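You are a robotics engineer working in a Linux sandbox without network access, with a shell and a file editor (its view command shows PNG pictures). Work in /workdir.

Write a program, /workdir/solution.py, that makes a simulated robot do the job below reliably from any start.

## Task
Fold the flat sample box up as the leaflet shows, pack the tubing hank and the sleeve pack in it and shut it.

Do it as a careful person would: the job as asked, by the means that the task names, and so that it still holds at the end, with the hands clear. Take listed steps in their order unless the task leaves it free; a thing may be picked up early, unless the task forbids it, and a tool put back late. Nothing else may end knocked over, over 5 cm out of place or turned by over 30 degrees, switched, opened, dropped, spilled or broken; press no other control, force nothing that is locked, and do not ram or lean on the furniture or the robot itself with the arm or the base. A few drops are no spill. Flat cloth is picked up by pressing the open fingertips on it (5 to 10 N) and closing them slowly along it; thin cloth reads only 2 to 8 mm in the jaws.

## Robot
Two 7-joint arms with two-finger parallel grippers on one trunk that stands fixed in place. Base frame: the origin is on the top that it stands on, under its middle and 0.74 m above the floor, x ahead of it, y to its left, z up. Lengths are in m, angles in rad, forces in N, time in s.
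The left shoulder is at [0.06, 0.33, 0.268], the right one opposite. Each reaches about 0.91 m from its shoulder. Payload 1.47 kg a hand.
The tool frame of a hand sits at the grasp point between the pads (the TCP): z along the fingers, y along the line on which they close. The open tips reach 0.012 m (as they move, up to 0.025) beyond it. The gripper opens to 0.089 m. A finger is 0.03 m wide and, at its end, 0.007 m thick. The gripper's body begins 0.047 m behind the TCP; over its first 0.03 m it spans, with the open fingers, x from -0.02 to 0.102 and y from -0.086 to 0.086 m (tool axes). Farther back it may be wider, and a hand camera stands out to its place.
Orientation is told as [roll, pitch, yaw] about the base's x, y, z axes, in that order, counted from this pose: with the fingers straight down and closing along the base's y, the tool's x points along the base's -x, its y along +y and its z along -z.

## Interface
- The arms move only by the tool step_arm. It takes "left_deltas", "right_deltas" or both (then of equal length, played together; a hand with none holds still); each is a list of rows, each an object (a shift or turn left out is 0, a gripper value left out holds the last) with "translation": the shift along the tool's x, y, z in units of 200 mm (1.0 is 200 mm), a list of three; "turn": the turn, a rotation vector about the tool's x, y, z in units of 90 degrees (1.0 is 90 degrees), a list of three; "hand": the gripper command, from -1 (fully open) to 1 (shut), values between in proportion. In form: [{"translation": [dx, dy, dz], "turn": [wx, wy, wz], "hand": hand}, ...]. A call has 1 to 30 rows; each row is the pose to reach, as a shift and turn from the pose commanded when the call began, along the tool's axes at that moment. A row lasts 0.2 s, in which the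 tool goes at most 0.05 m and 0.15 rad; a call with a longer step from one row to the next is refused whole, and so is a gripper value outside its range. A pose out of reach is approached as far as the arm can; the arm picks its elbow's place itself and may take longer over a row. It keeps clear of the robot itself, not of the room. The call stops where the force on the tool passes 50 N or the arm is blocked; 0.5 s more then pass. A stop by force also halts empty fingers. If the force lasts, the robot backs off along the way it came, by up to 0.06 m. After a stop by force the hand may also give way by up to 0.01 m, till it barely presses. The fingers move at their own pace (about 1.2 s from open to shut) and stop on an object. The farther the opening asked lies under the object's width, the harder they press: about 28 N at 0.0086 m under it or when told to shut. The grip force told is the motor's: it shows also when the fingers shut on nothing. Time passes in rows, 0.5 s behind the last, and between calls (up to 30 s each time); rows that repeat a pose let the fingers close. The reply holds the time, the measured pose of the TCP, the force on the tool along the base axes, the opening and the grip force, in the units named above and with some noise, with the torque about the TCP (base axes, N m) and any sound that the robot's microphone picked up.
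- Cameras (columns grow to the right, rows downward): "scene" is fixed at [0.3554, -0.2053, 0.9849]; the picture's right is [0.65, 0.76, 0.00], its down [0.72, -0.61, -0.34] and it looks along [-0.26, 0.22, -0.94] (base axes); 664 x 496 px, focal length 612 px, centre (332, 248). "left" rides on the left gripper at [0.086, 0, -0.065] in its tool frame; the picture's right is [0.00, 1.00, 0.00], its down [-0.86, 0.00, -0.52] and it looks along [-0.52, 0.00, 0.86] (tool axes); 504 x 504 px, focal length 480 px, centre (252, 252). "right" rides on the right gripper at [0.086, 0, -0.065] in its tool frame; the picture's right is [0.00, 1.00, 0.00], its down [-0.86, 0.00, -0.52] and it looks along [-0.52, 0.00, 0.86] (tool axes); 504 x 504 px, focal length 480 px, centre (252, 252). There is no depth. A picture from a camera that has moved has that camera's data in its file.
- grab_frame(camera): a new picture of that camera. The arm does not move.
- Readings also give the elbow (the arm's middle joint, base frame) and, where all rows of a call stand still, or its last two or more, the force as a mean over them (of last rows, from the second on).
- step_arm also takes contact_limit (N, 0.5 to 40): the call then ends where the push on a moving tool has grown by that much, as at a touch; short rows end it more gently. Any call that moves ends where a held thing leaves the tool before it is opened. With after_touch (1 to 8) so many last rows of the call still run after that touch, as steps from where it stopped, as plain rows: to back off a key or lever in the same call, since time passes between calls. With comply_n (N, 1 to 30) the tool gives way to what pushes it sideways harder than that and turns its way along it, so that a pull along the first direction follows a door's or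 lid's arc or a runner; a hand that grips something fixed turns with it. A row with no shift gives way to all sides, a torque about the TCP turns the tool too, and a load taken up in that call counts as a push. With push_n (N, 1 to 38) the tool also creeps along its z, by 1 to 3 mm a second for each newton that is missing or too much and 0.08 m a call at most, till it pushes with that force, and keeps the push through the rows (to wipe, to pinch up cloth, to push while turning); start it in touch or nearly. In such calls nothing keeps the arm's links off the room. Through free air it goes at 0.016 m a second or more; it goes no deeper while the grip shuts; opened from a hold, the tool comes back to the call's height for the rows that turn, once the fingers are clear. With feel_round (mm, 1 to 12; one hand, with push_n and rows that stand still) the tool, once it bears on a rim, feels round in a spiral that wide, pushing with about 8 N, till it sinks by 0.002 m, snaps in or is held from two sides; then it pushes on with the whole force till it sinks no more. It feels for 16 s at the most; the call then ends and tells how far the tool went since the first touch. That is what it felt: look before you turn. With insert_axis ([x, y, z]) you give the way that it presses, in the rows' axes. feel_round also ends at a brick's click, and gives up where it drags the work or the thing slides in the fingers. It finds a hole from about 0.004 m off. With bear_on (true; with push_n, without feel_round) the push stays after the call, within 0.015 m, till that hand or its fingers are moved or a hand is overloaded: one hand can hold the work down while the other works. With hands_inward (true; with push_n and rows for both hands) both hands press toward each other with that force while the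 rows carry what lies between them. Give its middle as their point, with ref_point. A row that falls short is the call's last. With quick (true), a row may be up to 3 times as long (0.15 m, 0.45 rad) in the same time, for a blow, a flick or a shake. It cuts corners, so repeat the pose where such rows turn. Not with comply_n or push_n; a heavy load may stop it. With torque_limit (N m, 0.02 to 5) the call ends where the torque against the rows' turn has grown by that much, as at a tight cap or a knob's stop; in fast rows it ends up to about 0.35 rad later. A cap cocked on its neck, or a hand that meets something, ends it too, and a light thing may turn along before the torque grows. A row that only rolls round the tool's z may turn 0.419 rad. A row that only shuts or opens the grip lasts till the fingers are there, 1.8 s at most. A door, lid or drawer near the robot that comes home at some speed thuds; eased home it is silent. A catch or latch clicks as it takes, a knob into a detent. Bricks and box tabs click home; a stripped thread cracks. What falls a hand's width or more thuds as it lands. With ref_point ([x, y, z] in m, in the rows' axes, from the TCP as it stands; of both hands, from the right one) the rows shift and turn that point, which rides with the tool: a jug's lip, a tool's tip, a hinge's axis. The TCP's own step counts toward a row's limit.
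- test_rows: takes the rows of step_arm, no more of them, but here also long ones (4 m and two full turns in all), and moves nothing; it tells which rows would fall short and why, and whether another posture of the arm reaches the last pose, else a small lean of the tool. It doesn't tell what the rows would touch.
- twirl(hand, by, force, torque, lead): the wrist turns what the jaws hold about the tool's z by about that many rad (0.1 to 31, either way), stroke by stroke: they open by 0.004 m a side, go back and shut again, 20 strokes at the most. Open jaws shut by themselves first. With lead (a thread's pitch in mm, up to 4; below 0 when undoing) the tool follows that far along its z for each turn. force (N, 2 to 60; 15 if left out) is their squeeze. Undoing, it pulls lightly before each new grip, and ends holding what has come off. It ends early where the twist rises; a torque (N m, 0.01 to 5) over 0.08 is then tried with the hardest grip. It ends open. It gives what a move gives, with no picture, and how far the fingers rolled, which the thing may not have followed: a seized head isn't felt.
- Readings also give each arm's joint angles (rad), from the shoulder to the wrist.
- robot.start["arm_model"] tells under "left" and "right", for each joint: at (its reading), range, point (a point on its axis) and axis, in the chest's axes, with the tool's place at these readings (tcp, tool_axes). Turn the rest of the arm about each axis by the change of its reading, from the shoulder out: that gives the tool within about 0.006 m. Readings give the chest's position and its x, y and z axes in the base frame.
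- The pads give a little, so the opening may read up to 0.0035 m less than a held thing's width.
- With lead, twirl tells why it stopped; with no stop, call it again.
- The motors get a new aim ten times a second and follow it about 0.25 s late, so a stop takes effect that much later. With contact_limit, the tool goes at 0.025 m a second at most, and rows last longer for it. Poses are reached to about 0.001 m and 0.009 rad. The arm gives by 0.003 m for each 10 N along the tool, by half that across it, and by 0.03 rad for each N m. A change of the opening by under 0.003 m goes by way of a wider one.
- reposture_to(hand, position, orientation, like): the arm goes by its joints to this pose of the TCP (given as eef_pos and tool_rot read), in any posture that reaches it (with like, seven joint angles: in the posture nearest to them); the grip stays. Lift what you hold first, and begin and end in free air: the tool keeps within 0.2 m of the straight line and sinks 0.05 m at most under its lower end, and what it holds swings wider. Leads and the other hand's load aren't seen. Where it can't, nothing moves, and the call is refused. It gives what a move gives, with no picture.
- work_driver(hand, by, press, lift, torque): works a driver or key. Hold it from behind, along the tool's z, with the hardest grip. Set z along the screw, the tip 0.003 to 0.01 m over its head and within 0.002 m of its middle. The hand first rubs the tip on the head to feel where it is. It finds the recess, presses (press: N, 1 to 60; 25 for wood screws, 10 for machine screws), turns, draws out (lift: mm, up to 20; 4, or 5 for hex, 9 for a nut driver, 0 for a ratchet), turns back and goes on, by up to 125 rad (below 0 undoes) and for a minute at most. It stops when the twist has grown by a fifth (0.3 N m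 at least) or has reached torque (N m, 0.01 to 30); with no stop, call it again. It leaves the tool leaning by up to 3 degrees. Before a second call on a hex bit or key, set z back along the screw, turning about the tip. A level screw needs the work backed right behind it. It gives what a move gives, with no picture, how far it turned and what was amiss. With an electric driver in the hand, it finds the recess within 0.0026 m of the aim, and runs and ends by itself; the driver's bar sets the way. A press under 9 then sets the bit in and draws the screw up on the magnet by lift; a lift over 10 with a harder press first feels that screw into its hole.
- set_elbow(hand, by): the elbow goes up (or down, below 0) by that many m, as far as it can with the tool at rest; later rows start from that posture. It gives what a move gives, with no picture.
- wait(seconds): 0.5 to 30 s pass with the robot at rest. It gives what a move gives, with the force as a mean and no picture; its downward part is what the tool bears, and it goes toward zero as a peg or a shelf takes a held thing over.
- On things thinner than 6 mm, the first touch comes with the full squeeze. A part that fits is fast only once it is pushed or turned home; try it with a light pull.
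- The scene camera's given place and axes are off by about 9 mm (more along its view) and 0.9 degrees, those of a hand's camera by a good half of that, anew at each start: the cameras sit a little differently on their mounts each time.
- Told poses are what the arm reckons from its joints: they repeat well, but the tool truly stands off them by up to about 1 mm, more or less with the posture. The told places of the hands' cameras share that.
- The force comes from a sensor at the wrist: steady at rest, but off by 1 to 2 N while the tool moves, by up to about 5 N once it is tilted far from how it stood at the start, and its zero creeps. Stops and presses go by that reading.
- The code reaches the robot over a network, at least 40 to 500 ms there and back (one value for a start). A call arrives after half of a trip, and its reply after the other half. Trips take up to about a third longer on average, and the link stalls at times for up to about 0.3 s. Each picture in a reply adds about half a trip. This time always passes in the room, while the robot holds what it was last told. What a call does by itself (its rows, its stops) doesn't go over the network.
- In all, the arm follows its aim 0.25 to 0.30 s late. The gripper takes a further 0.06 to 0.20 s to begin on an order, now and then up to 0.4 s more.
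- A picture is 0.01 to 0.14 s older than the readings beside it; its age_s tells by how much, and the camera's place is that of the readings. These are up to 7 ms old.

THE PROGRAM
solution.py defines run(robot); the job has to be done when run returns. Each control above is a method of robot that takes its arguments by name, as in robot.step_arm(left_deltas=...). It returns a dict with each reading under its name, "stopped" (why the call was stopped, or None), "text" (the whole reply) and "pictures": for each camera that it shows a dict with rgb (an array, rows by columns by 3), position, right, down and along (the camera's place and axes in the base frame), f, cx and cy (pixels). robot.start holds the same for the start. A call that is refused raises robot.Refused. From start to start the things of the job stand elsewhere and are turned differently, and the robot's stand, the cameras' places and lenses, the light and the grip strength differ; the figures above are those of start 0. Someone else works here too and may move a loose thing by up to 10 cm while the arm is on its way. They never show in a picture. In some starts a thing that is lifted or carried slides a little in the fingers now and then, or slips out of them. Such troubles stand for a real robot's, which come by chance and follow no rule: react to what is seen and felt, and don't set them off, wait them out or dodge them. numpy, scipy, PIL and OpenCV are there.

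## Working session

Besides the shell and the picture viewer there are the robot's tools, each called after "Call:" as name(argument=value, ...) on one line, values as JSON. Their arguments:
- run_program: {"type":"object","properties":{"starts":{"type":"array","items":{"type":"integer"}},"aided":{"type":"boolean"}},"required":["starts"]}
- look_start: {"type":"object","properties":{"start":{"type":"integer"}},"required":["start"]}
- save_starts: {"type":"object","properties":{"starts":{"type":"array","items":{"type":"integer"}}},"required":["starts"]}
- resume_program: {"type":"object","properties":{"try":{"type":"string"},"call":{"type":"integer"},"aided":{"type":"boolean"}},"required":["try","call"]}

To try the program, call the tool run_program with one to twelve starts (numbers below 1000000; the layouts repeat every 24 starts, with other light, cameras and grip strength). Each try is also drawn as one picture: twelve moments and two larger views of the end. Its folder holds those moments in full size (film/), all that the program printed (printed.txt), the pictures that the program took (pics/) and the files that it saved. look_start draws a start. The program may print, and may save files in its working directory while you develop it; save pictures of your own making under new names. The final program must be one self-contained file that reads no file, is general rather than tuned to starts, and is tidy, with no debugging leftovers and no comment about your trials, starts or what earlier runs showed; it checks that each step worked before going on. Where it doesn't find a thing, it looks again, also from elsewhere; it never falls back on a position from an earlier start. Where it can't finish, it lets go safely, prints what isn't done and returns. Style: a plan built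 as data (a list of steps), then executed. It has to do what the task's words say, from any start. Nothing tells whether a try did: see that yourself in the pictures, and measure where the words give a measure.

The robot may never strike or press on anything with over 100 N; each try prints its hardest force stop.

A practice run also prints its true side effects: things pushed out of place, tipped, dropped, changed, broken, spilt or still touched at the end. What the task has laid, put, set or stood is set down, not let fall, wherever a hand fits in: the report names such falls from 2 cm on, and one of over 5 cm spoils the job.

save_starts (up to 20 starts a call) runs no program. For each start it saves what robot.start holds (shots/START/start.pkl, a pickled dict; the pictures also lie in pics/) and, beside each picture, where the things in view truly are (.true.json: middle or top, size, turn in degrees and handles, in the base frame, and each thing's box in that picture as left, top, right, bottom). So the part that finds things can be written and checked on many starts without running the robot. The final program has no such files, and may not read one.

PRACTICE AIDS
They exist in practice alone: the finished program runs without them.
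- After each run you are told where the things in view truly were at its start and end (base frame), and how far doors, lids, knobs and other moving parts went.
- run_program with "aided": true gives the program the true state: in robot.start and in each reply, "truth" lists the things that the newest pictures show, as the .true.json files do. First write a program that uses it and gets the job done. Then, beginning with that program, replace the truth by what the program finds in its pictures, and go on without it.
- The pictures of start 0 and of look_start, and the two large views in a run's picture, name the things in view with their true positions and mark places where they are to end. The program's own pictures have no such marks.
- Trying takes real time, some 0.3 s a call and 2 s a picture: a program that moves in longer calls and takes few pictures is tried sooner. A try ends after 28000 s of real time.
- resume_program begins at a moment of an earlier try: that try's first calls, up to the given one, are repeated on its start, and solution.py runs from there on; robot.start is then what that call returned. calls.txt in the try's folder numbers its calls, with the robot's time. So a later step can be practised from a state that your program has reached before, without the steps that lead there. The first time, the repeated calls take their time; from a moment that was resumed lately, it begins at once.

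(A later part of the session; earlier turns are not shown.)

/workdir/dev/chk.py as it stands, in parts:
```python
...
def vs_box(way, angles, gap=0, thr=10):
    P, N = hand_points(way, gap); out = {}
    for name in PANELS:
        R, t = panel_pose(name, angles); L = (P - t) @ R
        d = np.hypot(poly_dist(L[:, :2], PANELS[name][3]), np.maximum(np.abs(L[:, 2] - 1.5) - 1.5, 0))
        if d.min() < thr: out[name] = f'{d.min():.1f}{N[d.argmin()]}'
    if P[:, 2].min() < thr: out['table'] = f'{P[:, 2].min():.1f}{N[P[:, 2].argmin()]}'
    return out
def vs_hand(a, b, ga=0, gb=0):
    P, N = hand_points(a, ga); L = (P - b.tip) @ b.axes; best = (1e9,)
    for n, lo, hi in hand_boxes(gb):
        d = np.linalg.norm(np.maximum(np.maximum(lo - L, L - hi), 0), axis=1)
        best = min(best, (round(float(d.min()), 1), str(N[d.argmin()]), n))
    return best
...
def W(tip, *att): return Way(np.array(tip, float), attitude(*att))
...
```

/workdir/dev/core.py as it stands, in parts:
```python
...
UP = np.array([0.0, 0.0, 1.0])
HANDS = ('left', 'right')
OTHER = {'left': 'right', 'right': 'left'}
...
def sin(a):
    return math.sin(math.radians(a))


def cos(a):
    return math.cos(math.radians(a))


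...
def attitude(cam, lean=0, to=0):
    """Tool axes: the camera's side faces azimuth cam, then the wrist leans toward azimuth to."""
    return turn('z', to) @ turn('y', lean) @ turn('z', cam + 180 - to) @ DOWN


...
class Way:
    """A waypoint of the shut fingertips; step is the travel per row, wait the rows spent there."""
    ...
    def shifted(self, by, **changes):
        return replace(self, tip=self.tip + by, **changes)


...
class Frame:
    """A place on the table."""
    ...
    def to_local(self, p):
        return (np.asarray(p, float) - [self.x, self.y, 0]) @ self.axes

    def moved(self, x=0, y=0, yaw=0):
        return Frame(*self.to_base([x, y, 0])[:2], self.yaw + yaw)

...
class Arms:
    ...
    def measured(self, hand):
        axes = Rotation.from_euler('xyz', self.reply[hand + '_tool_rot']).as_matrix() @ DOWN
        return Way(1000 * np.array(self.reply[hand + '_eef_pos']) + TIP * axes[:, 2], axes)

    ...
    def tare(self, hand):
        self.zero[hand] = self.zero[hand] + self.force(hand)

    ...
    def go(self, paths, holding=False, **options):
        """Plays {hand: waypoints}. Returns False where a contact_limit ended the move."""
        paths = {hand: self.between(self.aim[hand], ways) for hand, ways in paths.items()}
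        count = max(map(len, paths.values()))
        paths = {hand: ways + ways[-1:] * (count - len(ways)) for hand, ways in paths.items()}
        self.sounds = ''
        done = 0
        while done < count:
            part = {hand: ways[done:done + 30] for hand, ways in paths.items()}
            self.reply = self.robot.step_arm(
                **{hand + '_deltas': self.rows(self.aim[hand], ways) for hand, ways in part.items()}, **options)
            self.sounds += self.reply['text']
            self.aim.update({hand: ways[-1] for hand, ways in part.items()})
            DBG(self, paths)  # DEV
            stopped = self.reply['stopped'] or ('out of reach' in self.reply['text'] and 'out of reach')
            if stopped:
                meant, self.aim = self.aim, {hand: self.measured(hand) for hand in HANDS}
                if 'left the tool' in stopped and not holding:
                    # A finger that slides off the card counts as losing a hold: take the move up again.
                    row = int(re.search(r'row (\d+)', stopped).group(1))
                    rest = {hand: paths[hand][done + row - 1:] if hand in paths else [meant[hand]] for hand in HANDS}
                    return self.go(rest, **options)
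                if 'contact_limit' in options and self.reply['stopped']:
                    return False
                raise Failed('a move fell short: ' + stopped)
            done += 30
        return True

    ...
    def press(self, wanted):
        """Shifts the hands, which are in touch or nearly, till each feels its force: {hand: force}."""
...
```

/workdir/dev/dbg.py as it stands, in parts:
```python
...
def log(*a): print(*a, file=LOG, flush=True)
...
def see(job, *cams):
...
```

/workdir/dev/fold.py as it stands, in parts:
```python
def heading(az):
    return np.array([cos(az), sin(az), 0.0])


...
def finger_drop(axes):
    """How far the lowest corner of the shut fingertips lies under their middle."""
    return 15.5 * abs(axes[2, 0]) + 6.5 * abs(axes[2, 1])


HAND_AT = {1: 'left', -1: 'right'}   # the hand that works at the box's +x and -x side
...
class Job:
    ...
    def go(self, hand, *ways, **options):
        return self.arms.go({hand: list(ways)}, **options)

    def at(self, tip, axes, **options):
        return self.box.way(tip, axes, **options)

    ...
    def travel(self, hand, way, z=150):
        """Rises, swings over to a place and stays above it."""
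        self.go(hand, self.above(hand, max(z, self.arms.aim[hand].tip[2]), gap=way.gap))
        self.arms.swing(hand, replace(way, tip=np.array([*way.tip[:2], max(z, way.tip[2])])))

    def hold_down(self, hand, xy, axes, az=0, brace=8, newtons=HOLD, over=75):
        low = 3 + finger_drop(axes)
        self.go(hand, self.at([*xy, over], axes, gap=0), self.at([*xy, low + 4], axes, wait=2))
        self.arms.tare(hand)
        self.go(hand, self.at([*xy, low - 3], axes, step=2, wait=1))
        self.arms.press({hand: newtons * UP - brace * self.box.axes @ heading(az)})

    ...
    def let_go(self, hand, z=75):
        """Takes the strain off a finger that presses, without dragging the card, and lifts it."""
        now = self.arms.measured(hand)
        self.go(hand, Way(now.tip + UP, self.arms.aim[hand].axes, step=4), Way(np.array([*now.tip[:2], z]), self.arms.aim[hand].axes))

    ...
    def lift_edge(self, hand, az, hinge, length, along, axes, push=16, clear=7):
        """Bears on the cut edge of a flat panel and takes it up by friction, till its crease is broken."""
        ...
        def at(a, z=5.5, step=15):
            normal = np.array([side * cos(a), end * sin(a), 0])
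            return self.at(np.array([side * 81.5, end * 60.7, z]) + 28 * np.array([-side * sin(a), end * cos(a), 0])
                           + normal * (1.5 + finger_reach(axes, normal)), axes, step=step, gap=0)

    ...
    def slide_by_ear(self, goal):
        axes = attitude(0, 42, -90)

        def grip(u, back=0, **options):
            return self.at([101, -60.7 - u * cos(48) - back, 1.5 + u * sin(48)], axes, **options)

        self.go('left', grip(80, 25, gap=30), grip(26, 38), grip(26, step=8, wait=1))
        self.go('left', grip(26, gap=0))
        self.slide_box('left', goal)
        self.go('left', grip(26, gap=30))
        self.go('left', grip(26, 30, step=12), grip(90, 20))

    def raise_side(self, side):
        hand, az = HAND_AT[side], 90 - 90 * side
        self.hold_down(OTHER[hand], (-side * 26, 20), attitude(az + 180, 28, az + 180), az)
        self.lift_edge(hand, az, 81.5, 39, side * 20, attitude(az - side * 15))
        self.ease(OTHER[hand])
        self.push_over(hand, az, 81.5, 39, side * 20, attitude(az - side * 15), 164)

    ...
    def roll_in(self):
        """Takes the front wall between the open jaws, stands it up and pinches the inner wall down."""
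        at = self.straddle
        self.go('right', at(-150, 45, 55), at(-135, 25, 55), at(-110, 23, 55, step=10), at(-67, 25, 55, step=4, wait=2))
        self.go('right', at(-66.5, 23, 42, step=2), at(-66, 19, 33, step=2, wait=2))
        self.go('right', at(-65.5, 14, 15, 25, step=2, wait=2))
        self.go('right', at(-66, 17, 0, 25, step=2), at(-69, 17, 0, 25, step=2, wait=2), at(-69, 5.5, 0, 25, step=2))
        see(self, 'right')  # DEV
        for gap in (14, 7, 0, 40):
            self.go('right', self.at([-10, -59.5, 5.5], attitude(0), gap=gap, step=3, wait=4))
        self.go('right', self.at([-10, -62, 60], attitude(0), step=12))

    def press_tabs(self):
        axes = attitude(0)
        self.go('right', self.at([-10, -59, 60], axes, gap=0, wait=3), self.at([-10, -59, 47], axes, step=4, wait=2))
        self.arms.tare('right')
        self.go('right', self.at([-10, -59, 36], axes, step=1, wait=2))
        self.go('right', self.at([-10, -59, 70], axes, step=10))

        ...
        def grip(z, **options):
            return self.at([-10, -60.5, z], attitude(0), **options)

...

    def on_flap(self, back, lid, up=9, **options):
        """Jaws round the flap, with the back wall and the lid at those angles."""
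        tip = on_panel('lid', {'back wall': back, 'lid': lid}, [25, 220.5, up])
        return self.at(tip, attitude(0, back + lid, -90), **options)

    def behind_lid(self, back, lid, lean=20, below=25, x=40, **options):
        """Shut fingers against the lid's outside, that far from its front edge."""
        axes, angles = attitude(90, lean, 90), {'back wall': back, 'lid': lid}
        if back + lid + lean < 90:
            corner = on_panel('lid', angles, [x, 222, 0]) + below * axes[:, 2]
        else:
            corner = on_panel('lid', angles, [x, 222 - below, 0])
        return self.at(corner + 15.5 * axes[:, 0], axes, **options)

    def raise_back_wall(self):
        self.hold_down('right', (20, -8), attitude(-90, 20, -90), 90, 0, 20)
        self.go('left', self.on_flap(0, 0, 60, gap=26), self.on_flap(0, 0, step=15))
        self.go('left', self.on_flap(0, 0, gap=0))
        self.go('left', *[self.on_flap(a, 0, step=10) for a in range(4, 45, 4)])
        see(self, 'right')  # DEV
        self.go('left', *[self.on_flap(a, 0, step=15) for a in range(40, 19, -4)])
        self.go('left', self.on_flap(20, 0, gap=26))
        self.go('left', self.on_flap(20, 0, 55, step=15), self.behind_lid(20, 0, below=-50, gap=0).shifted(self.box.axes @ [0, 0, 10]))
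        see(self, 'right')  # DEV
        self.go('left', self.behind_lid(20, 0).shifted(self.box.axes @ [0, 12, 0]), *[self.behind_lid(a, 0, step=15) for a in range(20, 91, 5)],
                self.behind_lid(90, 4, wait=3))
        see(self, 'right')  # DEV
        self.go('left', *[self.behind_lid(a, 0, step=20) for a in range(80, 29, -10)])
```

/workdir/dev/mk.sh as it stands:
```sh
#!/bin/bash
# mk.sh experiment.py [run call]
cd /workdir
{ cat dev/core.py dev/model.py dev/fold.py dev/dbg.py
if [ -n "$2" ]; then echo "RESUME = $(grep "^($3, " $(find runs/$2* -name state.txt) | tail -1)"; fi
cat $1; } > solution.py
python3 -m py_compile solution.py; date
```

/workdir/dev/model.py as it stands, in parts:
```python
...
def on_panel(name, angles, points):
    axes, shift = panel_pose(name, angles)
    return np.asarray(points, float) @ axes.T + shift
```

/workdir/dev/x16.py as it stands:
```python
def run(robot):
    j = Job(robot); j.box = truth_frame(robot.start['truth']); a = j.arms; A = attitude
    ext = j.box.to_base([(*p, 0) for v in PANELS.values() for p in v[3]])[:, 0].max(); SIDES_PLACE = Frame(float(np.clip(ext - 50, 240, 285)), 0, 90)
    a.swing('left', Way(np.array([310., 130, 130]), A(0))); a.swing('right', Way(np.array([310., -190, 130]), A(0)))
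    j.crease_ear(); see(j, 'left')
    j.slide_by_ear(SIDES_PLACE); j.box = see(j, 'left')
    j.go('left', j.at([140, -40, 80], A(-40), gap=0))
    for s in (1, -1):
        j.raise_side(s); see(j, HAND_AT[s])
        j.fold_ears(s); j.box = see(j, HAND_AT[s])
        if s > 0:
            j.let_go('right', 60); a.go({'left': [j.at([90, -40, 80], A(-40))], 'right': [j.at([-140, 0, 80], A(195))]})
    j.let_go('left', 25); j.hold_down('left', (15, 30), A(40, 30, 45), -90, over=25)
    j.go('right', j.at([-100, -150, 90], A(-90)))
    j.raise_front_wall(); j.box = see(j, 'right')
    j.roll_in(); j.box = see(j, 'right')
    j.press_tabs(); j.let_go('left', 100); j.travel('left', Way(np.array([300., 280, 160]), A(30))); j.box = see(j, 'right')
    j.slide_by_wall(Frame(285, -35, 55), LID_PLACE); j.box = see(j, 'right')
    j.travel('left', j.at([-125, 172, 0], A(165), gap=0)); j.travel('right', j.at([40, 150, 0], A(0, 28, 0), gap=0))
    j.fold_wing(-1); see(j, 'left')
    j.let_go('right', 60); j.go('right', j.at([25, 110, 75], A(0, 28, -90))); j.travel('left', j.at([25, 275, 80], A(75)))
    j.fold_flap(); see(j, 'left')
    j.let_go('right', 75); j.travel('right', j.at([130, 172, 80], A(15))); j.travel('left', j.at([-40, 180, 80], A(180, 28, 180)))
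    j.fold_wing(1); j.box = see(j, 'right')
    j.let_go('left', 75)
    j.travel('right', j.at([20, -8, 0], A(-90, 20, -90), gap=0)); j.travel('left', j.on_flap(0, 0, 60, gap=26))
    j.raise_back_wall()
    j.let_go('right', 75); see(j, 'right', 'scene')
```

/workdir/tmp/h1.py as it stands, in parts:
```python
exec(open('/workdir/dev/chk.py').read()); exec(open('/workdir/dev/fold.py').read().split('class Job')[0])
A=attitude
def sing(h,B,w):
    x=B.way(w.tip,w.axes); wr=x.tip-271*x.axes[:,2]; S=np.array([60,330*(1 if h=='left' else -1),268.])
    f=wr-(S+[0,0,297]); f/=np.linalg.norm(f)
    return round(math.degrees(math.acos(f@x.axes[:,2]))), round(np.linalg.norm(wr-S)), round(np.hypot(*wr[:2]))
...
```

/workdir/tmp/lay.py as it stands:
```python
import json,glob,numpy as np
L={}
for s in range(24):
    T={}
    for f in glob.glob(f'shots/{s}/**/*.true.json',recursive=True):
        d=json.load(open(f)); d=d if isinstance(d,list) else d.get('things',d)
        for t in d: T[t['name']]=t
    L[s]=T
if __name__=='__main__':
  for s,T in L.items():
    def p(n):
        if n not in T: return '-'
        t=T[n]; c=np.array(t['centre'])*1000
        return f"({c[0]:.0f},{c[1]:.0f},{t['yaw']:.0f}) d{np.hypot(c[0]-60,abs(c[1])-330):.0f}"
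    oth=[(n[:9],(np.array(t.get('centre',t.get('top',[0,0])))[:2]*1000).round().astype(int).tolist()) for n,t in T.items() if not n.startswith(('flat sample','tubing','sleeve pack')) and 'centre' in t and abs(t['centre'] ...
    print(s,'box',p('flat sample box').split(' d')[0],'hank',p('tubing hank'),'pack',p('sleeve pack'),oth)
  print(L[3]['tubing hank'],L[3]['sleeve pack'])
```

```bash
cd /workdir
python3 - <<'E'
s=open('dev/core.py').read()
s=s.replace("""                    rest = {hand: paths[hand][done + row - 1:] if hand in paths else [meant[hand]] for hand in HANDS}
                    return self.go(rest, **options)
""","""                    for hand in set(HANDS) - set(paths):
                        self.go({hand: [replace(meant[hand], gap=None, step=4, wait=1)]})
                    return self.go({hand: ways[done + row - 1:] for hand, ways in paths.items()}, **options)
""")
open('dev/core.py','w').write(s)
s=open('dev/fold.py').read()
s=s.replace("""        self.hold_down(OTHER[hand], (-side * 26, 20), attitude(az + 180, 28, az + 180), az)
        self.lift_edge(hand, az, 81.5""","""        self.travel(OTHER[hand], self.at([-side * 26, 20, 0], attitude(90 + 115 * side, 30, 90 + 115 * side), gap=0), 110)
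        self.travel(hand, self.at([side * 145, 20, 0], attitude(az - side * 15), gap=0), 110)
        self.hold_down(OTHER[hand], (-side * 26, 20), attitude(90 + 115 * side, 30, 90 + 115 * side), az)
        self.lift_edge(hand, az, 81.5""")
s=s.replace("""        self.go('left', grip(26, gap=0))
""","""        self.go('left', grip(26, gap=0))
        goal = goal.moved(y=-11)
""")
s=s.replace("""        self.go('right', at(-66, 17, 0, 25, step=2), at(-69, 17, 0, 25, step=2, wait=2), at(-69, 5.5, 0, 25, step=2))
        see(self, 'right')  # DEV
        for gap in (14, 7, 0, 40):
            self.go('right', self.at([-10, -59.5, 5.5], attitude(0), gap=gap, step=3, wait=4))
        self.go('right', self.at([-10, -62, 60], attitude(0), step=12))
""","""        self.go('right', at(-66, 17, 0, 25, step=2), at(-68, 17, 0, 25, step=2), at(-68, 11, 0, 25, step=2, wait=1))
        self.go('right', at(-68, 11, 0, 32, wait=3), at(-68, 1.5, 0, 32, step=1.5, wait=2))
        see(self, 'right')  # DEV
        for gap, y in ((22, -57), (14, -60), (7, -60.5), (0, -60.5)):
            self.go('right', self.at([-10, y, 3.5], attitude(0), gap=gap, step=1.5, wait=4))
        self.box = self.box.moved(y=self.box.to_local(self.arms.measured('right').tip)[1] + 61)
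        self.go('right', self.at([-10, -61, 3.5], attitude(0), gap=36))
        self.go('right', self.at([-10, -61, 60], attitude(0), step=12))
""")
s=s.replace("[-10, -59, ","[-10, -58, ").replace("[-10, -58, 36]","[-10, -58, 35]")
a=s.index("    def behind_lid")
s=s[:a]+'''    def behind_lid(self, back, lid, lean=20, below=25, x=40, **options):
        """Shut fingers against the lid's outside, that far from its front edge."""
        axes, angles = attitude(90, lean, 90), {'back wall': back, 'lid': lid}
        if back + lid + lean < 90:
            edge = on_panel('lid', angles, [x, 222, 0])
            corner = edge + min(below, (edge[2] - 3 - 31 * sin(lean)) / cos(lean)) * axes[:, 2]
        else:
            corner = on_panel('lid', angles, [x, 222 - below, 0])
        return self.at(corner + 15.5 * axes[:, 0], axes, **options)

    def raise_back_wall(self):
        self.hold_down('right', (20, -8), attitude(-90, 20, -90), 90, 0, 22)
        self.go('left', self.on_flap(0, 60, gap=26), self.on_flap(0, step=15))
        self.go('left', self.on_flap(0, gap=0))
        self.go('left', *[self.on_flap(a, pull=min(2.5, a / 4), step=10) for a in range(4, 49, 4)])
        see(self, 'right')  # DEV
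        self.go('left', *[self.on_flap(a, step=15) for a in range(44, 15, -4)])
        self.go('left', self.on_flap(16, gap=26))
        start = self.behind_lid(7, 0, gap=0).shifted(self.box.axes @ [0, 8, 0])
        self.go('left', self.on_flap(16, 55, step=15), start.shifted(85 * UP))
        see(self, 'right')  # DEV
        self.go('left', start, *[self.behind_lid(a, 0, step=12) for a in range(10, 91, 5)], self.behind_lid(90, 6, wait=3))
        see(self, 'right')  # DEV
        self.go('left', *[self.behind_lid(a, 0, step=20) for a in range(80, 24, -10)])
'''
s=s.replace("""    def on_flap(self, back, lid, up=9, **options):
        \"\"\"Jaws round the flap, with the back wall and the lid at those angles.\"\"\"
        tip = on_panel('lid', {'back wall': back, 'lid': lid}, [25, 220.5, up])
        return self.at(tip, attitude(0, back + lid, -90), **options)""","""    def on_flap(self, back, up=9, pull=0, **options):
        \"\"\"Jaws round the flap, with the back wall at that angle.\"\"\"
        return self.at(on_panel('lid', {'back wall': back}, [25, 220.5 + pull, up]), attitude(0, back, -90), **options)""")
open('dev/fold.py','w').write(s)
s=open('dev/x16.py').read()
s=s.replace("""    j.go('left', j.at([140, -40, 80], A(-40), gap=0))
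""","")
s=s.replace("""        if s > 0:
            j.let_go('right', 60); a.go({'left': [j.at([90, -40, 80], A(-40))], 'right': [j.at([-140, 0, 80], A(195))]})
    j.let_go('left', 25); j.hold_down('left', (15, 30), A(40, 30, 45), -90, over=25)
    j.go('right', j.at([-100, -150, 90], A(-90)))
""","""        j.let_go(HAND_AT[-s], 70)
        if s > 0: j.go('right', j.at([-140, 0, 110], A(195)))
    j.go('right', j.at([-100, -150, 110], A(-90)))
    j.travel('left', j.at([5, 26, 0], A(60, 32, 60)), 110); j.hold_down('left', (5, 26), A(60, 32, 60), -90)
""").replace("j.on_flap(0, 0, 60","j.on_flap(0, 60")
s=s.replace("    j.let_go('right', 75); see(j, 'right', 'scene')\n","""    j.let_go('right', 75); j.box = see(j, 'right')
    R = A(-90, 15, -90); p = np.array([30, -58 - 15.5 * cos(15), 44 - 15.5 * sin(15)])
    j.go('right', j.at(p + 30 * UP, R), j.at(p + 4 * UP, R, wait=2)); a.tare('right'); j.go('right', j.at(p - 2 * UP, R, step=2, wait=1))
    a.press({'right': 25 * UP - 4 * heading(90)})
    j.go('left', *[j.behind_lid(t, 0, x=40 - (t - 30) * 2 / 3, step=15) for t in range(30, 91, 10)]); see(j, 'right')
    def push(lid, **o): return j.behind_lid(88, lid, 20 + lid / 9, 30, 0, **o)
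    j.go('left', *[push(t, step=8) for t in range(5, 41, 5)]); see(j, 'right')
    j.go('left', *[push(t, step=8) for t in range(45, 66, 5)]); see(j, 'right')
    j.go('left', *[push(t, step=3) for t in range(70, 81, 5)]); see(j, 'right')
    j.go('left', *[push(t, step=2, wait=1) for t in (85, 90, 91)]); see(j, 'right')
    j.let_go('right', 90); j.let_go('left', 120); see(j, 'right', 'scene')
""")
open('dev/x16.py','w').write(s)
E
sh dev/mk.sh dev/x16.py
python3 - <<'E'
exec(open('/workdir/tmp/h1.py').read().split("if __name__")[0])
ang={'right side':87,'left side':87,'right front ear':90,'left front ear':90,'right back ear':90,'left back ear':90}
R=A(60,32,60); w=Way(np.array([5,26,3+finger_drop(R)]),R); print(sing('left',Frame(240,0,90),w),vs_box(w,ang),vs_hand(w,W([-10,-52,3],0),0,33))
hold=W([20,-8,8],-90,20,-90)
for b in (40,48,55): print(b,vs_hand(hold,Way(on_panel('lid',{'back wall':b},[25,223,9]),A(0,b,-90))))
E
```

```text
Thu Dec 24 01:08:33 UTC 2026
(30, 256, 118) {'floor': '0.0pad', 'table': '3.0pad'} (18.3, 'blackbox', 'body2')
40 (22.5, 'wrist', 'wrist')
48 (0.0, 'wrist', 'wrist')
55 (0.0, 'wrist', 'wrist')
```

```bash
cd /workdir && sed -i 's/for a in range(4, 49, 4)\]/for a in range(2, 43, 4)]/; s/for a in range(44, 15, -4)\]/for a in range(40, 15, -4)]/' dev/fold.py && sh dev/mk.sh dev/x16.py; cat > dev/sum.sh <<'E'
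#!/bin/bash
# sum.sh [first call] : SEE lines (changes only) and events of the newest run
python3 - "$@" <<'P'
import sys,glob,re,os
first=int(sys.argv[1]) if len(sys.argv)>1 else 0
n=sorted(os.listdir('/workdir/runs'))[-1][:3]
for d in sorted(glob.glob(f'/workdir/runs/{n}_*')):
    print(d[-12:]); last={}; L=open(d+'/log.txt').read().split('\n'); out=[]
    for l in L:
        m=re.match(r'#(\d+)',l); show=not m or int(m.group(1))>=first
        if ' SEE ' in l:
            kv=dict(re.findall(r'(\w+)=(-?\d+)',l)); ch=' '.join(f'{k}{v}' for k,v in kv.items() if abs(int(v)-int(last.get(k,0)))>1)
            last.update({k:v for k,v in kv.items() if abs(int(v)-int(last.get(k,0)))>1})
            b=re.search(r'box=\(\[(.*?), (.*?), (.*?)\], (.*?), (.*?)\)',l)
            off=b and (abs(float(b[1]))>1 or abs(float(b[2]))>1 or abs(float(b[4]))>1 or float(b[5])>1)
            if show and (ch or off): out.append(l.split()[0]+' '+ch+(f' box({float(b[1]):.0f},{float(b[2]):.0f},{b[4]},t{b[5]})' if off else ''))
        elif show and re.search('heard|reach|limit|blocked|NOTE',l): out.append(l.split()[0]+' '+re.search('(heard|out of reach|passed its|blocked|NOTE).{0,110}|$',l)[0])
    print(' | '.join(out)); print('  last:',L[-2][:170])
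P
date
E
```

```text
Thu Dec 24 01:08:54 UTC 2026
```

Call:
run_program(starts=[3,9,15,2], aided=true)

```text
start 3: the program crashed; ended at 266 s after 110 calls; force stops 1, the hardest at 53 N; side effects: flat box is still touched; flat box front is still touched; flat box inner is still touched; picture: runs/067_start3/film.png
truly, at the start (base frame, m): flat sample box middle [0.197, -0.048, 0.002], turned 94.0 degrees; tubing hank middle [0.203, -0.279, 0.009], turned -18.0 degrees; flat sample box inside top [0.195, -0.048, 0.003], turned 94.0 degrees; sleeve pack middle [0.032, 0.187, 0.013], turned 43.0 degrees; flat sample box right front ear middle [0.276, 0.058, 0.002], turned to -0.0 degrees (shut 90.0, open 0.0); flat sample box inner wall middle [0.326, -0.04, 0.002], turned to 0.0 degrees (shut 90.0, open 0.0); flat sample box wall top middle [0.304, -0.041, 0.002], turned to -0.0 degrees (shut 90.0, open 0.0); flat sample box front wall middle [0.281, -0.043, 0.002], turned to -0.0 degrees (shut 90.0, open 0.0); flat sample box right side middle [0.191, 0.053, 0.002], turned to 0.0 degrees (shut 90.0, open 0.0); flat sample box left front ear middle [0.288, -0.144, 0.002], turned to -0.0 degrees (shut 90.0, open 0.0); flat sample box right back ear middle [0.108, 0.047, 0.002], turned to 0.0 degrees (shut 90.0, open 0.0); flat sample box left side middle [0.203, -0.149, 0.002], turned to 0.0 degrees (shut 90.0, open 0.0); flat sample box back wall middle [0.113, -0.053, 0.002], turned to -0.0 degrees (shut 90.0, open 0.0); flat sample box left back ear middle [0.121, -0.154, 0.002], turned to 0.0 degrees (shut 90.0, open 0.0)
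truly, at the end (base frame, m): flat sample box middle [0.286, -0.002, 0.011], turned 91.0 degrees; tubing hank middle [0.203, -0.279, 0.009], turned -18.0 degrees; flat sample box inside top [0.284, -0.003, 0.012], turned 91.0 degrees; flat sample box inner wall middle [0.332, -0.001, 0.057], turned to 53.8 degrees (shut 90.0, open 0.0); flat sample box wall top middle [0.353, -0.001, 0.06], turned to 60.9 degrees (shut 90.0, open 0.0); flat sample box front wall middle [0.353, -0.001, 0.039], turned to 73.1 degrees (shut 90.0, open 0.0); flat sample box right back ear middle [0.222, 0.056, 0.022], turned to 89.1 degrees (shut 90.0, open 0.0); flat sample box back wall middle [0.203, -0.004, 0.002], turned to 7.8 degrees (shut 90.0, open 0.0); flat sample box right front ear middle [0.343, 0.057, 0.04], turned to 88.5 degrees (shut 90.0, open 0.0); flat sample box right side middle [0.282, 0.08, 0.03], turned to 86.8 degrees (shut 90.0, open 0.0); flat sample box left side middle [0.286, -0.085, 0.03], turned to 86.4 degrees (shut 90.0, open 0.0); flat sample box lid middle [0.125, -0.006, 0.002], turned to 0.6 degrees (shut 90.0, open 0.0); flat sample box left lid wing middle [0.124, -0.098, 0.002], turned to 0.0 degrees (shut 90.0, open 0.0); flat sample box lid flap middle [0.051, -0.008, 0.002], turned to -0.0 degrees (shut 90.0, open 0.0); yellow probe sleeve middle [0.252, 0.449, 0.007], turned -90.0 degrees
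truly, parts that move: flat sample box right front ear turns from 90 (shut) to 0 (open) degrees: -0 at the start, -68.8 to 146.9 on the way, 88.5 at the end; flat sample box inner wall turns from 90 (shut) to 0 (open) degrees: 0 at the start, -0.5 to 60 on the way, 53.8 at the end; flat sample box wall top turns from 90 (shut) to 0 (open) degrees: -0 at the start, -1 to 98.3 on the way, 60.9 at the end; flat sample box front wall turns from 90 (shut) to 0 (open) degrees: -0 at the start, -0.1 to 90.9 on the way, 73.1 at the end; flat sample box right side turns from 90 (shut) to 0 (open) degrees: 0 at the start, -0.3 to 157.7 on the way, 86.8 at the end; flat sample box left front ear turns from 90 (shut) to 0 (open) degrees: -0 at the start, -67.8 to 147.6 on the way, 87.3 at the end; flat sample box right back ear turns from 90 (shut) to 0 (open) degrees: 0 at the start, -68.8 to 113.7 on the way, 89.1 at the end; flat sample box left side turns from 90 (shut) to 0 (open) degrees: 0 at the start, 0 to 157.5 on the way, 86.4 at the end
Traceback (most recent call last):
  File "solution.py", line 564, in run
    j.roll_in(); j.box = see(j, 'right')
    ~~~~~~~~~^^
  File "solution.py", line 458, in roll_in
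    self.go('right', self.at([-10, -61, 60], attitude(0), step=12))
    ~~~~~~~^^^^^^^^^^^^^^^^^^^^^^^^^^^^^^^^^^^^^^^^^^^^^^^^^^^^^^^^
  File "solution.py", line 294, in go
    return self.arms.go({hand: list(ways)}, **options)
           ~~~~~~~~~~~~^^^^^^^^^^^^^^^^^^^^^^^^^^^^^^^
  File "solution.py", line 170, in go
    raise Failed('a move fell short: ' + stopped)
<run_path>.Failed: a move fell short: stopped in row 5 (left hand): the force on the tool passed its limit at 53 N (the readings are from after the stop); the commanded pose is now the measured one

start 9: the program crashed; ended at 246 s after 113 calls; force stops 1, the hardest at 50 N; side effects: flat box is still touched; flat box front is still touched; flat box inner is still touched; picture: runs/067_start9/film.png
truly, at the start (base frame, m): flat sample box middle [0.197, -0.016, 0.002], turned 103.0 degrees; tubing hank middle [0.152, -0.256, 0.009], turned 91.0 degrees; flat sample box inside top [0.195, -0.016, 0.003], turned 103.0 degrees; sleeve pack middle [0.151, 0.253, 0.013], turned -135.0 degrees; flat sample box left front ear middle [0.303, -0.094, 0.002], turned to -0.0 degrees (shut 90.0, open 0.0); flat sample box right front ear middle [0.256, 0.102, 0.002], turned to -0.0 degrees (shut 90.0, open 0.0); flat sample box inner wall middle [0.323, 0.015, 0.002], turned to 0.0 degrees (shut 90.0, open 0.0); flat sample box wall top middle [0.301, 0.009, 0.002], turned to -0.0 degrees (shut 90.0, open 0.0); flat sample box front wall middle [0.278, 0.004, 0.002], turned to -0.0 degrees (shut 90.0, open 0.0); flat sample box left side middle [0.221, -0.114, 0.002], turned to 0.0 degrees (shut 90.0, open 0.0); flat sample box right side middle [0.173, 0.083, 0.002], turned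 to 0.0 degrees (shut 90.0, open 0.0); flat sample box left back ear middle [0.14, -0.133, 0.002], turned to 0.0 degrees (shut 90.0, open 0.0); yellow probe sleeve middle [0.252, 0.449, 0.007], turned -90.0 degrees; flat sample box back wall middle [0.116, -0.035, 0.002], turned to -0.0 degrees (shut 90.0, open 0.0); flat sample box right back ear middle [0.093, 0.063, 0.002], turned to 0.0 degrees (shut 90.0, open 0.0)
truly, at the end (base frame, m): flat sample box middle [0.291, -0.001, 0.01], turned 91.0 degrees; flat sample box inside top [0.289, -0.001, 0.011], turned 91.0 degrees; sleeve pack middle [0.151, 0.253, 0.013], turned -135.0 degrees; flat sample box inner wall middle [0.342, 0.0, 0.057], turned to 76.2 degrees (shut 90.0, open 0.0); flat sample box wall top middle [0.362, 0.0, 0.059], turned to 42.9 degrees (shut 90.0, open 0.0); flat sample box front wall middle [0.359, 0.0, 0.037], turned to 69.0 degrees (shut 90.0, open 0.0); flat sample box right back ear middle [0.227, 0.059, 0.023], turned to 89.4 degrees (shut 90.0, open 0.0); flat sample box back wall middle [0.208, -0.002, 0.002], turned to 7.3 degrees (shut 90.0, open 0.0); flat sample box right front ear middle [0.349, 0.058, 0.039], turned to 87.1 degrees (shut 90.0, open 0.0); flat sample box right side middle [0.288, 0.082, 0.029], turned to 85.8 degrees (shut 90.0, open 0.0); flat sample box left side middle [0.289, -0.084, 0.029], turned to 85.7 degrees (shut 90.0, open 0.0); flat sample box lid middle [0.129, -0.003, 0.002], turned to 0.5 degrees (shut 90.0, open 0.0); flat sample box left lid wing middle [0.128, -0.094, 0.002], turned to 0.0 degrees (shut 90.0, open 0.0); flat sample box lid flap middle [0.055, -0.003, 0.003], turned to -0.0 degrees (shut 90.0, open 0.0); yellow probe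 sleeve middle [0.252, 0.449, 0.007], turned -90.0 degrees
truly, parts that move: flat sample box left front ear turns from 90 (shut) to 0 (open) degrees: -0 at the start, -68 to 144.2 on the way, 86.5 at the end; flat sample box right front ear turns from 90 (shut) to 0 (open) degrees: -0 at the start, -68.7 to 144.3 on the way, 87.1 at the end; flat sample box inner wall turns from 90 (shut) to 0 (open) degrees: 0 at the start, -1 to 102 on the way, 76.2 at the end; flat sample box wall top turns from 90 (shut) to 0 (open) degrees: -0 at the start, -1.4 to 98.4 on the way, 42.9 at the end; flat sample box front wall turns from 90 (shut) to 0 (open) degrees: -0 at the start, -0.1 to 90.9 on the way, 69 at the end; flat sample box left side turns from 90 (shut) to 0 (open) degrees: 0 at the start, 0 to 157.6 on the way, 85.7 at the end; flat sample box right side turns from 90 (shut) to 0 (open) degrees: 0 at the start, -0.9 to 157.7 on the way, 85.8 at the end; flat sample box left back ear turns from 90 (shut) to 0 (open) degrees: 0 at the start, -68 to 114.5 on the way, 89.3 at the end
Traceback (most recent call last):
  File "solution.py", line 564, in run
    j.roll_in(); j.box = see(j, 'right')
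    ~~~~~~~~~^^
  File "solution.py", line 458, in roll_in
    self.go('right', self.at([-10, -61, 60], attitude(0), step=12))
    ~~~~~~~^^^^^^^^^^^^^^^^^^^^^^^^^^^^^^^^^^^^^^^^^^^^^^^^^^^^^^^^
  File "solution.py", line 294, in go
    return self.arms.go({hand: list(ways)}, **options)
           ~~~~~~~~~~~~^^^^^^^^^^^^^^^^^^^^^^^^^^^^^^^
  File "solution.py", line 170, in go
    raise Failed('a move fell short: ' + stopped)
<run_path>.Failed: a move fell short: stopped in row 5 (left hand): the force on the tool passed its limit at 50 N (the readings are from after the stop); the commanded pose is now the measured one

start 15: the program crashed; ended at 79 s after 36 calls; force stops 1, the hardest at 50 N; side effects: flat box is still touched; flat box right side is still touched; picture: runs/067_start15/film.png
truly, at the start (base frame, m): flat sample box middle [0.168, -0.083, 0.002], turned 84.0 degrees; tubing hank middle [0.203, -0.314, 0.009], turned -82.0 degrees; flat sample box inside top [0.167, -0.082, 0.003], turned 84.0 degrees; sleeve pack middle [0.09, 0.188, 0.013], turned -140.0 degrees; flat sample box inner wall middle [0.297, -0.095, 0.002], turned to 0.0 degrees (shut 90.0, open 0.0); flat sample box wall top middle [0.275, -0.093, 0.002], turned to -0.0 degrees (shut 90.0, open 0.0); flat sample box right front ear middle [0.263, 0.01, 0.002], turned to -0.0 degrees (shut 90.0, open 0.0); flat sample box front wall middle [0.252, -0.091, 0.002], turned to -0.0 degrees (shut 90.0, open 0.0); flat sample box left front ear middle [0.243, -0.191, 0.002], turned to -0.0 degrees (shut 90.0, open 0.0); flat sample box right side middle [0.178, 0.018, 0.002], turned to 0.0 degrees (shut 90.0, open 0.0); flat sample box left side middle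 [0.159, -0.183, 0.002], turned to 0.0 degrees (shut 90.0, open 0.0); flat sample box right back ear middle [0.095, 0.026, 0.002], turned to 0.0 degrees (shut 90.0, open 0.0); flat sample box back wall middle [0.085, -0.075, 0.002], turned to -0.0 degrees (shut 90.0, open 0.0); flat sample box left back ear middle [0.076, -0.175, 0.002], turned to 0.0 degrees (shut 90.0, open 0.0)
truly, at the end (base frame, m): flat sample box middle [0.27, -0.022, 0.002], turned 90.0 degrees; tubing hank middle [0.203, -0.314, 0.009], turned -82.0 degrees; flat sample box inside top [0.268, -0.022, 0.003], turned 90.0 degrees; sleeve pack middle [0.09, 0.188, 0.013], turned -140.0 degrees; flat sample box right side middle [0.27, 0.061, 0.021], turned to 85.9 degrees (shut 90.0, open 0.0); flat sample box right back ear middle [0.187, 0.062, 0.021], turned to 0.2 degrees (shut 90.0, open 0.0); flat sample box back wall middle [0.186, -0.021, 0.002], turned to 0.0 degrees (shut 90.0, open 0.0); flat sample box left side middle [0.269, -0.123, 0.002], turned to 0.3 degrees (shut 90.0, open 0.0); flat sample box front wall middle [0.354, -0.022, 0.002], turned to 0.0 degrees (shut 90.0, open 0.0); flat sample box left back ear middle [0.186, -0.122, 0.002], turned to 1.2 degrees (shut 90.0, open 0.0); flat sample box right front ear middle [0.354, 0.056, 0.021], turned to 12.7 degrees (shut 90.0, open 0.0); flat sample box wall top middle [0.376, -0.022, 0.001], turned to -0.9 degrees (shut 90.0, open 0.0); flat sample box left front ear middle [0.354, -0.123, 0.002], turned to 0.2 degrees (shut 90.0, open 0.0); flat sample box inner wall middle [0.399, -0.022, 0.001], turned to -0.0 degrees (shut 90.0, open 0.0); flat sample box lid middle [0.107, -0.021, 0.002], turned to 0.0 degrees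 (shut 90.0, open 0.0); flat sample box right lid wing middle [0.105, 0.07, 0.002], turned to 0.0 degrees (shut 90.0, open 0.0)
truly, parts that move: flat sample box inner wall turns from 90 (shut) to 0 (open) degrees: 0 at the start, 0 to 0 on the way, -0 at the end; flat sample box wall top turns from 90 (shut) to 0 (open) degrees: -0 at the start, -0.9 to -0 on the way, -0.9 at the end; flat sample box right front ear turns from 90 (shut) to 0 (open) degrees: -0 at the start, -0 to 52.2 on the way, 12.7 at the end; flat sample box front wall turns from 90 (shut) to 0 (open) degrees: -0 at the start, -0 to 0.2 on the way, 0 at the end; flat sample box left front ear turns from 90 (shut) to 0 (open) degrees: -0 at the start, -0 to 0.2 on the way, 0.2 at the end; flat sample box right side turns from 90 (shut) to 0 (open) degrees: 0 at the start, -0.4 to 85.9 on the way, 85.9 at the end; flat sample box left side turns from 90 (shut) to 0 (open) degrees: 0 at the start, 0 to 0.3 on the way, 0.3 at the end; flat sample box right back ear turns from 90 (shut) to 0 (open) degrees: 0 at the start, 0 to 0.7 on the way, 0.2 at the end
Traceback (most recent call last):
  File "solution.py", line 557, in run
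    j.raise_side(s); see(j, HAND_AT[s])
    ~~~~~~~~~~~~^^^
  File "solution.py", line 409, in raise_side
    self.push_over(hand, az, 81.5, 39, side * 20, attitude(az - side * 15), 164)
    ~~~~~~~~~~~~~~^^^^^^^^^^^^^^^^^^^^^^^^^^^^^^^^^^^^^^^^^^^^^^^^^^^^^^^^^^^^^^
  File "solution.py", line 357, in push_over
    self.go(hand, *ways[:-1], replace(ways[-1], wait=4))
    ~~~~~~~^^^^^^^^^^^^^^^^^^^^^^^^^^^^^^^^^^^^^^^^^^^^^
  File "solution.py", line 294, in go
    return self.arms.go({hand: list(ways)}, **options)
           ~~~~~~~~~~~~^^^^^^^^^^^^^^^^^^^^^^^^^^^^^^^
  File "solution.py", line 170, in go
    raise Failed('a move fell short: ' + stopped)
<run_path>.Failed: a move fell short: stopped in row 26 (right hand): the force on the tool passed its limit at 50 N (the readings are from after the stop); the commanded pose is now the measured one

start 2: the program crashed; ended at 467 s after 221 calls; force stops 1, the hardest at 56 N; side effects: flat box roll is still touched; flat box lid is still touched; flat box flap is still touched; picture: runs/067_start2/film.png
truly, at the start (base frame, m): flat sample box middle [0.204, -0.06, 0.002], turned 64.0 degrees; tubing hank middle [0.226, -0.322, 0.009], turned 129.0 degrees; flat sample box inside top [0.203, -0.06, 0.003], turned 64.0 degrees; sleeve pack middle [0.001, 0.148, 0.013], turned 129.0 degrees; flat sample box inner wall middle [0.321, -0.117, 0.002], turned to 0.0 degrees (shut 90.0, open 0.0); flat sample box wall top middle [0.3, -0.107, 0.002], turned to -0.0 degrees (shut 90.0, open 0.0); flat sample box front wall middle [0.28, -0.097, 0.002], turned to -0.0 degrees (shut 90.0, open 0.0); flat sample box right side middle [0.249, 0.031, 0.002], turned to 0.0 degrees (shut 90.0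, open 0.0); flat sample box right back ear middle [0.174, 0.067, 0.002], turned to 0.0 degrees (shut 90.0, open 0.0); flat sample box left front ear middle [0.237, -0.188, 0.002], turned to -0.0 degrees (shut 90.0, open 0.0)
truly, at the end (base frame, m): flat sample box middle [0.226, -0.061, 0.002], turned 0.0 degrees; tubing hank middle [0.226, -0.322, 0.009], turned 129.0 degrees; sleeve pack middle [0.001, 0.148, 0.013], turned 129.0 degrees; flat sample box lid middle [0.226, -0.055, 0.056], turned to 74.4 degrees (shut 90.0, open 0.0); flat sample box lid flap middle [0.226, -0.115, 0.055], turned to 94.2 degrees (shut 90.0, open 0.0); flat sample box wall top middle [0.226, -0.122, 0.041], turned to 91.1 degrees (shut 90.0, open 0.0); flat sample box front wall middle [0.225, -0.126, 0.021], turned to 89.3 degrees (shut 90.0, open 0.0); flat sample box back wall middle [0.226, 0.002, 0.021], turned to 90.9 degrees (shut 90.0, open 0.0); flat sample box left lid wing middle [0.148, -0.061, 0.042], turned to 88.6 degrees (shut 90.0, open 0.0); flat sample box right lid wing middle [0.304, -0.061, 0.042], turned to 86.6 degrees (shut 90.0, open 0.0); flat sample box right side middle [0.307, -0.062, 0.021], turned to 89.0 degrees (shut 90.0, open 0.0); leaflet middle [-0.223, -0.105, 0.133], turned 93.0 degrees
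truly, parts that move: flat sample box inner wall turns from 90 (shut) to 0 (open) degrees: 0 at the start, -1.2 to 108.3 on the way, 87.9 at the end; flat sample box wall top turns from 90 (shut) to 0 (open) degrees: -0 at the start, -1.8 to 98.1 on the way, 91.1 at the end; flat sample box front wall turns from 90 (shut) to 0 (open) degrees: -0 at the start, -0.6 to 90.9 on the way, 89.3 at the end; flat sample box right side turns from 90 (shut) to 0 (open) degrees: 0 at the start, -0.8 to 157.6 on the way, 89 at the end; flat sample box right back ear turns from 90 (shut) to 0 (open) degrees: 0 at the start, -68.3 to 114.9 on the way, 97 at the end; flat sample box left front ear turns from 90 (shut) to 0 (open) degrees: -0 at the start, -67.1 to 146.6 on the way, 89.5 at the end; flat sample box right lid wing turns from 90 (shut) to 0 (open) degrees: 0 at the start, 0 to 158.7 on the way, 86.6 at the end; flat sample box back wall turns from 90 (shut) to 0 (open) degrees: -0 at the start, -0.4 to 91.6 on the way, 90.9 at the end
Traceback (most recent call last):
  File "solution.py", line 585, in run
    j.go('left', *[push(t, step=2, wait=1) for t in (85, 90, 91)]); see(j, 'right')
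    ~~~~^^^^^^^^^^^^^^^^^^^^^^^^^^^^^^^^^^^^^^^^^^^^^^^^^^^^^^^^^^
  File "solution.py", line 294, in go
    return self.arms.go({hand: list(ways)}, **options)
           ~~~~~~~~~~~~^^^^^^^^^^^^^^^^^^^^^^^^^^^^^^^
  File "solution.py", line 170, in go
    raise Failed('a move fell short: ' + stopped)
<run_path>.Failed: a move fell short: stopped in row 3 (left hand): the force on the tool passed its limit at 56 N (the readings are from after the stop); the commanded pose is now the measured one
```

```bash
cd /workdir && sh dev/sum.sh
```

```text
/067_start15
#15 RFE22 | #21 RFE24 box(-1,14,1,t0) | #36 passed its limit at 50 N (the readings are from after the stop); the commanded pose is now the measured one
  last: #36 79s | l [81.3 19.7 28.8] e[9.7 -0.3 8.6] F[1.2 -0.2 0.2] g0.0 stopped in row 26 (right hand): the force on the tool passed its limit at 50 N (the readings are from af
s/067_start2
#16 RFE22 | #22 RFE24 box(-3,12,1,t0) | #39 RBE-32 RFE-32 RS85 | #44 RBE90 RFE90 RS76 | #47 RS86 | #67 LBE-31 LFE-31 LS85 | #72 LBE89 LFE90 LS76 | #75 LS86 | #96 FW40 IW2 WT50 | #110 FW89 IW44 LS90 RS90 WT96 box(-3,-4,0,t0) | #117 IW101 LS88 RS88 WT78 box(-3,-1,0,t0) | #119 heard: click, click | #124 IW96 WT83 | #149 LW89 | #167 FLAP92 | #185 RW86 | #198 BW35 FLAP86 LID10 | #202 BW12 FLAP90 LID0 | #205 BW87 LID10 | #208 BW38 LID1 | #214 BW85 FW91 LID7 | #216 BW91 LID36 | #218 LID62 | #220 FLAP95 IW89 LBE109 LID74 RBE109 WT90 | #221 passed its limit at 56 N (the readings are from after the stop); the commanded pose is now the measured one
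  last: #221 467s | l [-1.9 -5.1 63.1] e[-1.9 5.1 27.3] F[-1.5 1.9 6.2] g0.0 stopped in row 3 (left hand): the force on the tool passed its limit at 56 N (the readings are from a
s/067_start3
#15 RFE23 | #21  box(-1,13,1,t0) | #39 RBE-32 RFE-32 RS86 | #44 RBE89 RFE90 RS75 | #47 RS87 | #66 LBE-32 LFE-32 LS86 | #71 LBE90 LFE90 LS76 | #74 LS86 | #94 FW41 IW4 WT50 | #104 FW85 IW47 LS88 WT80 box(-1,-2,0,t0) | #110 passed its limit at 53 N (the readings are from after the stop); the commanded pose is now the measured one
  last: #110 266s | r [-11.7 -57.8 32.5] e[-1.7 3.2 -27.5] F[-1. -1.5 -1.1] g42.0 stopped in row 5 (left hand): the force on the tool passed its limit at 53 N (the readings are f
s/067_start9
#16 RFE22 | #22  box(1,12,1,t0) | #39 RBE-32 RFE-32 RS85 | #44 RBE90 RFE90 RS73 | #47 RS86 | #66 LBE-31 LFE-31 LS85 | #71 LBE90 LFE90 LS75 box(-2,0,0,t0) | #74 LS85 box(-2,0,0,t0) | #95 FW41 IW3 WT50 | #107 FW90 IW42 LS90 RS90 WT97 box(-2,-5,0,t0) | #113 passed its limit at 50 N (the readings are from after the stop); the commanded pose is now the measured one
  last: #113 246s | r [-9.3 -57.8 42.5] e[0.7 3.2 -17.5] F[0.1 -1. -1. ] g40.4 stopped in row 5 (left hand): the force on the tool passed its limit at 50 N (the readings are from
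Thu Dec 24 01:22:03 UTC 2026
```

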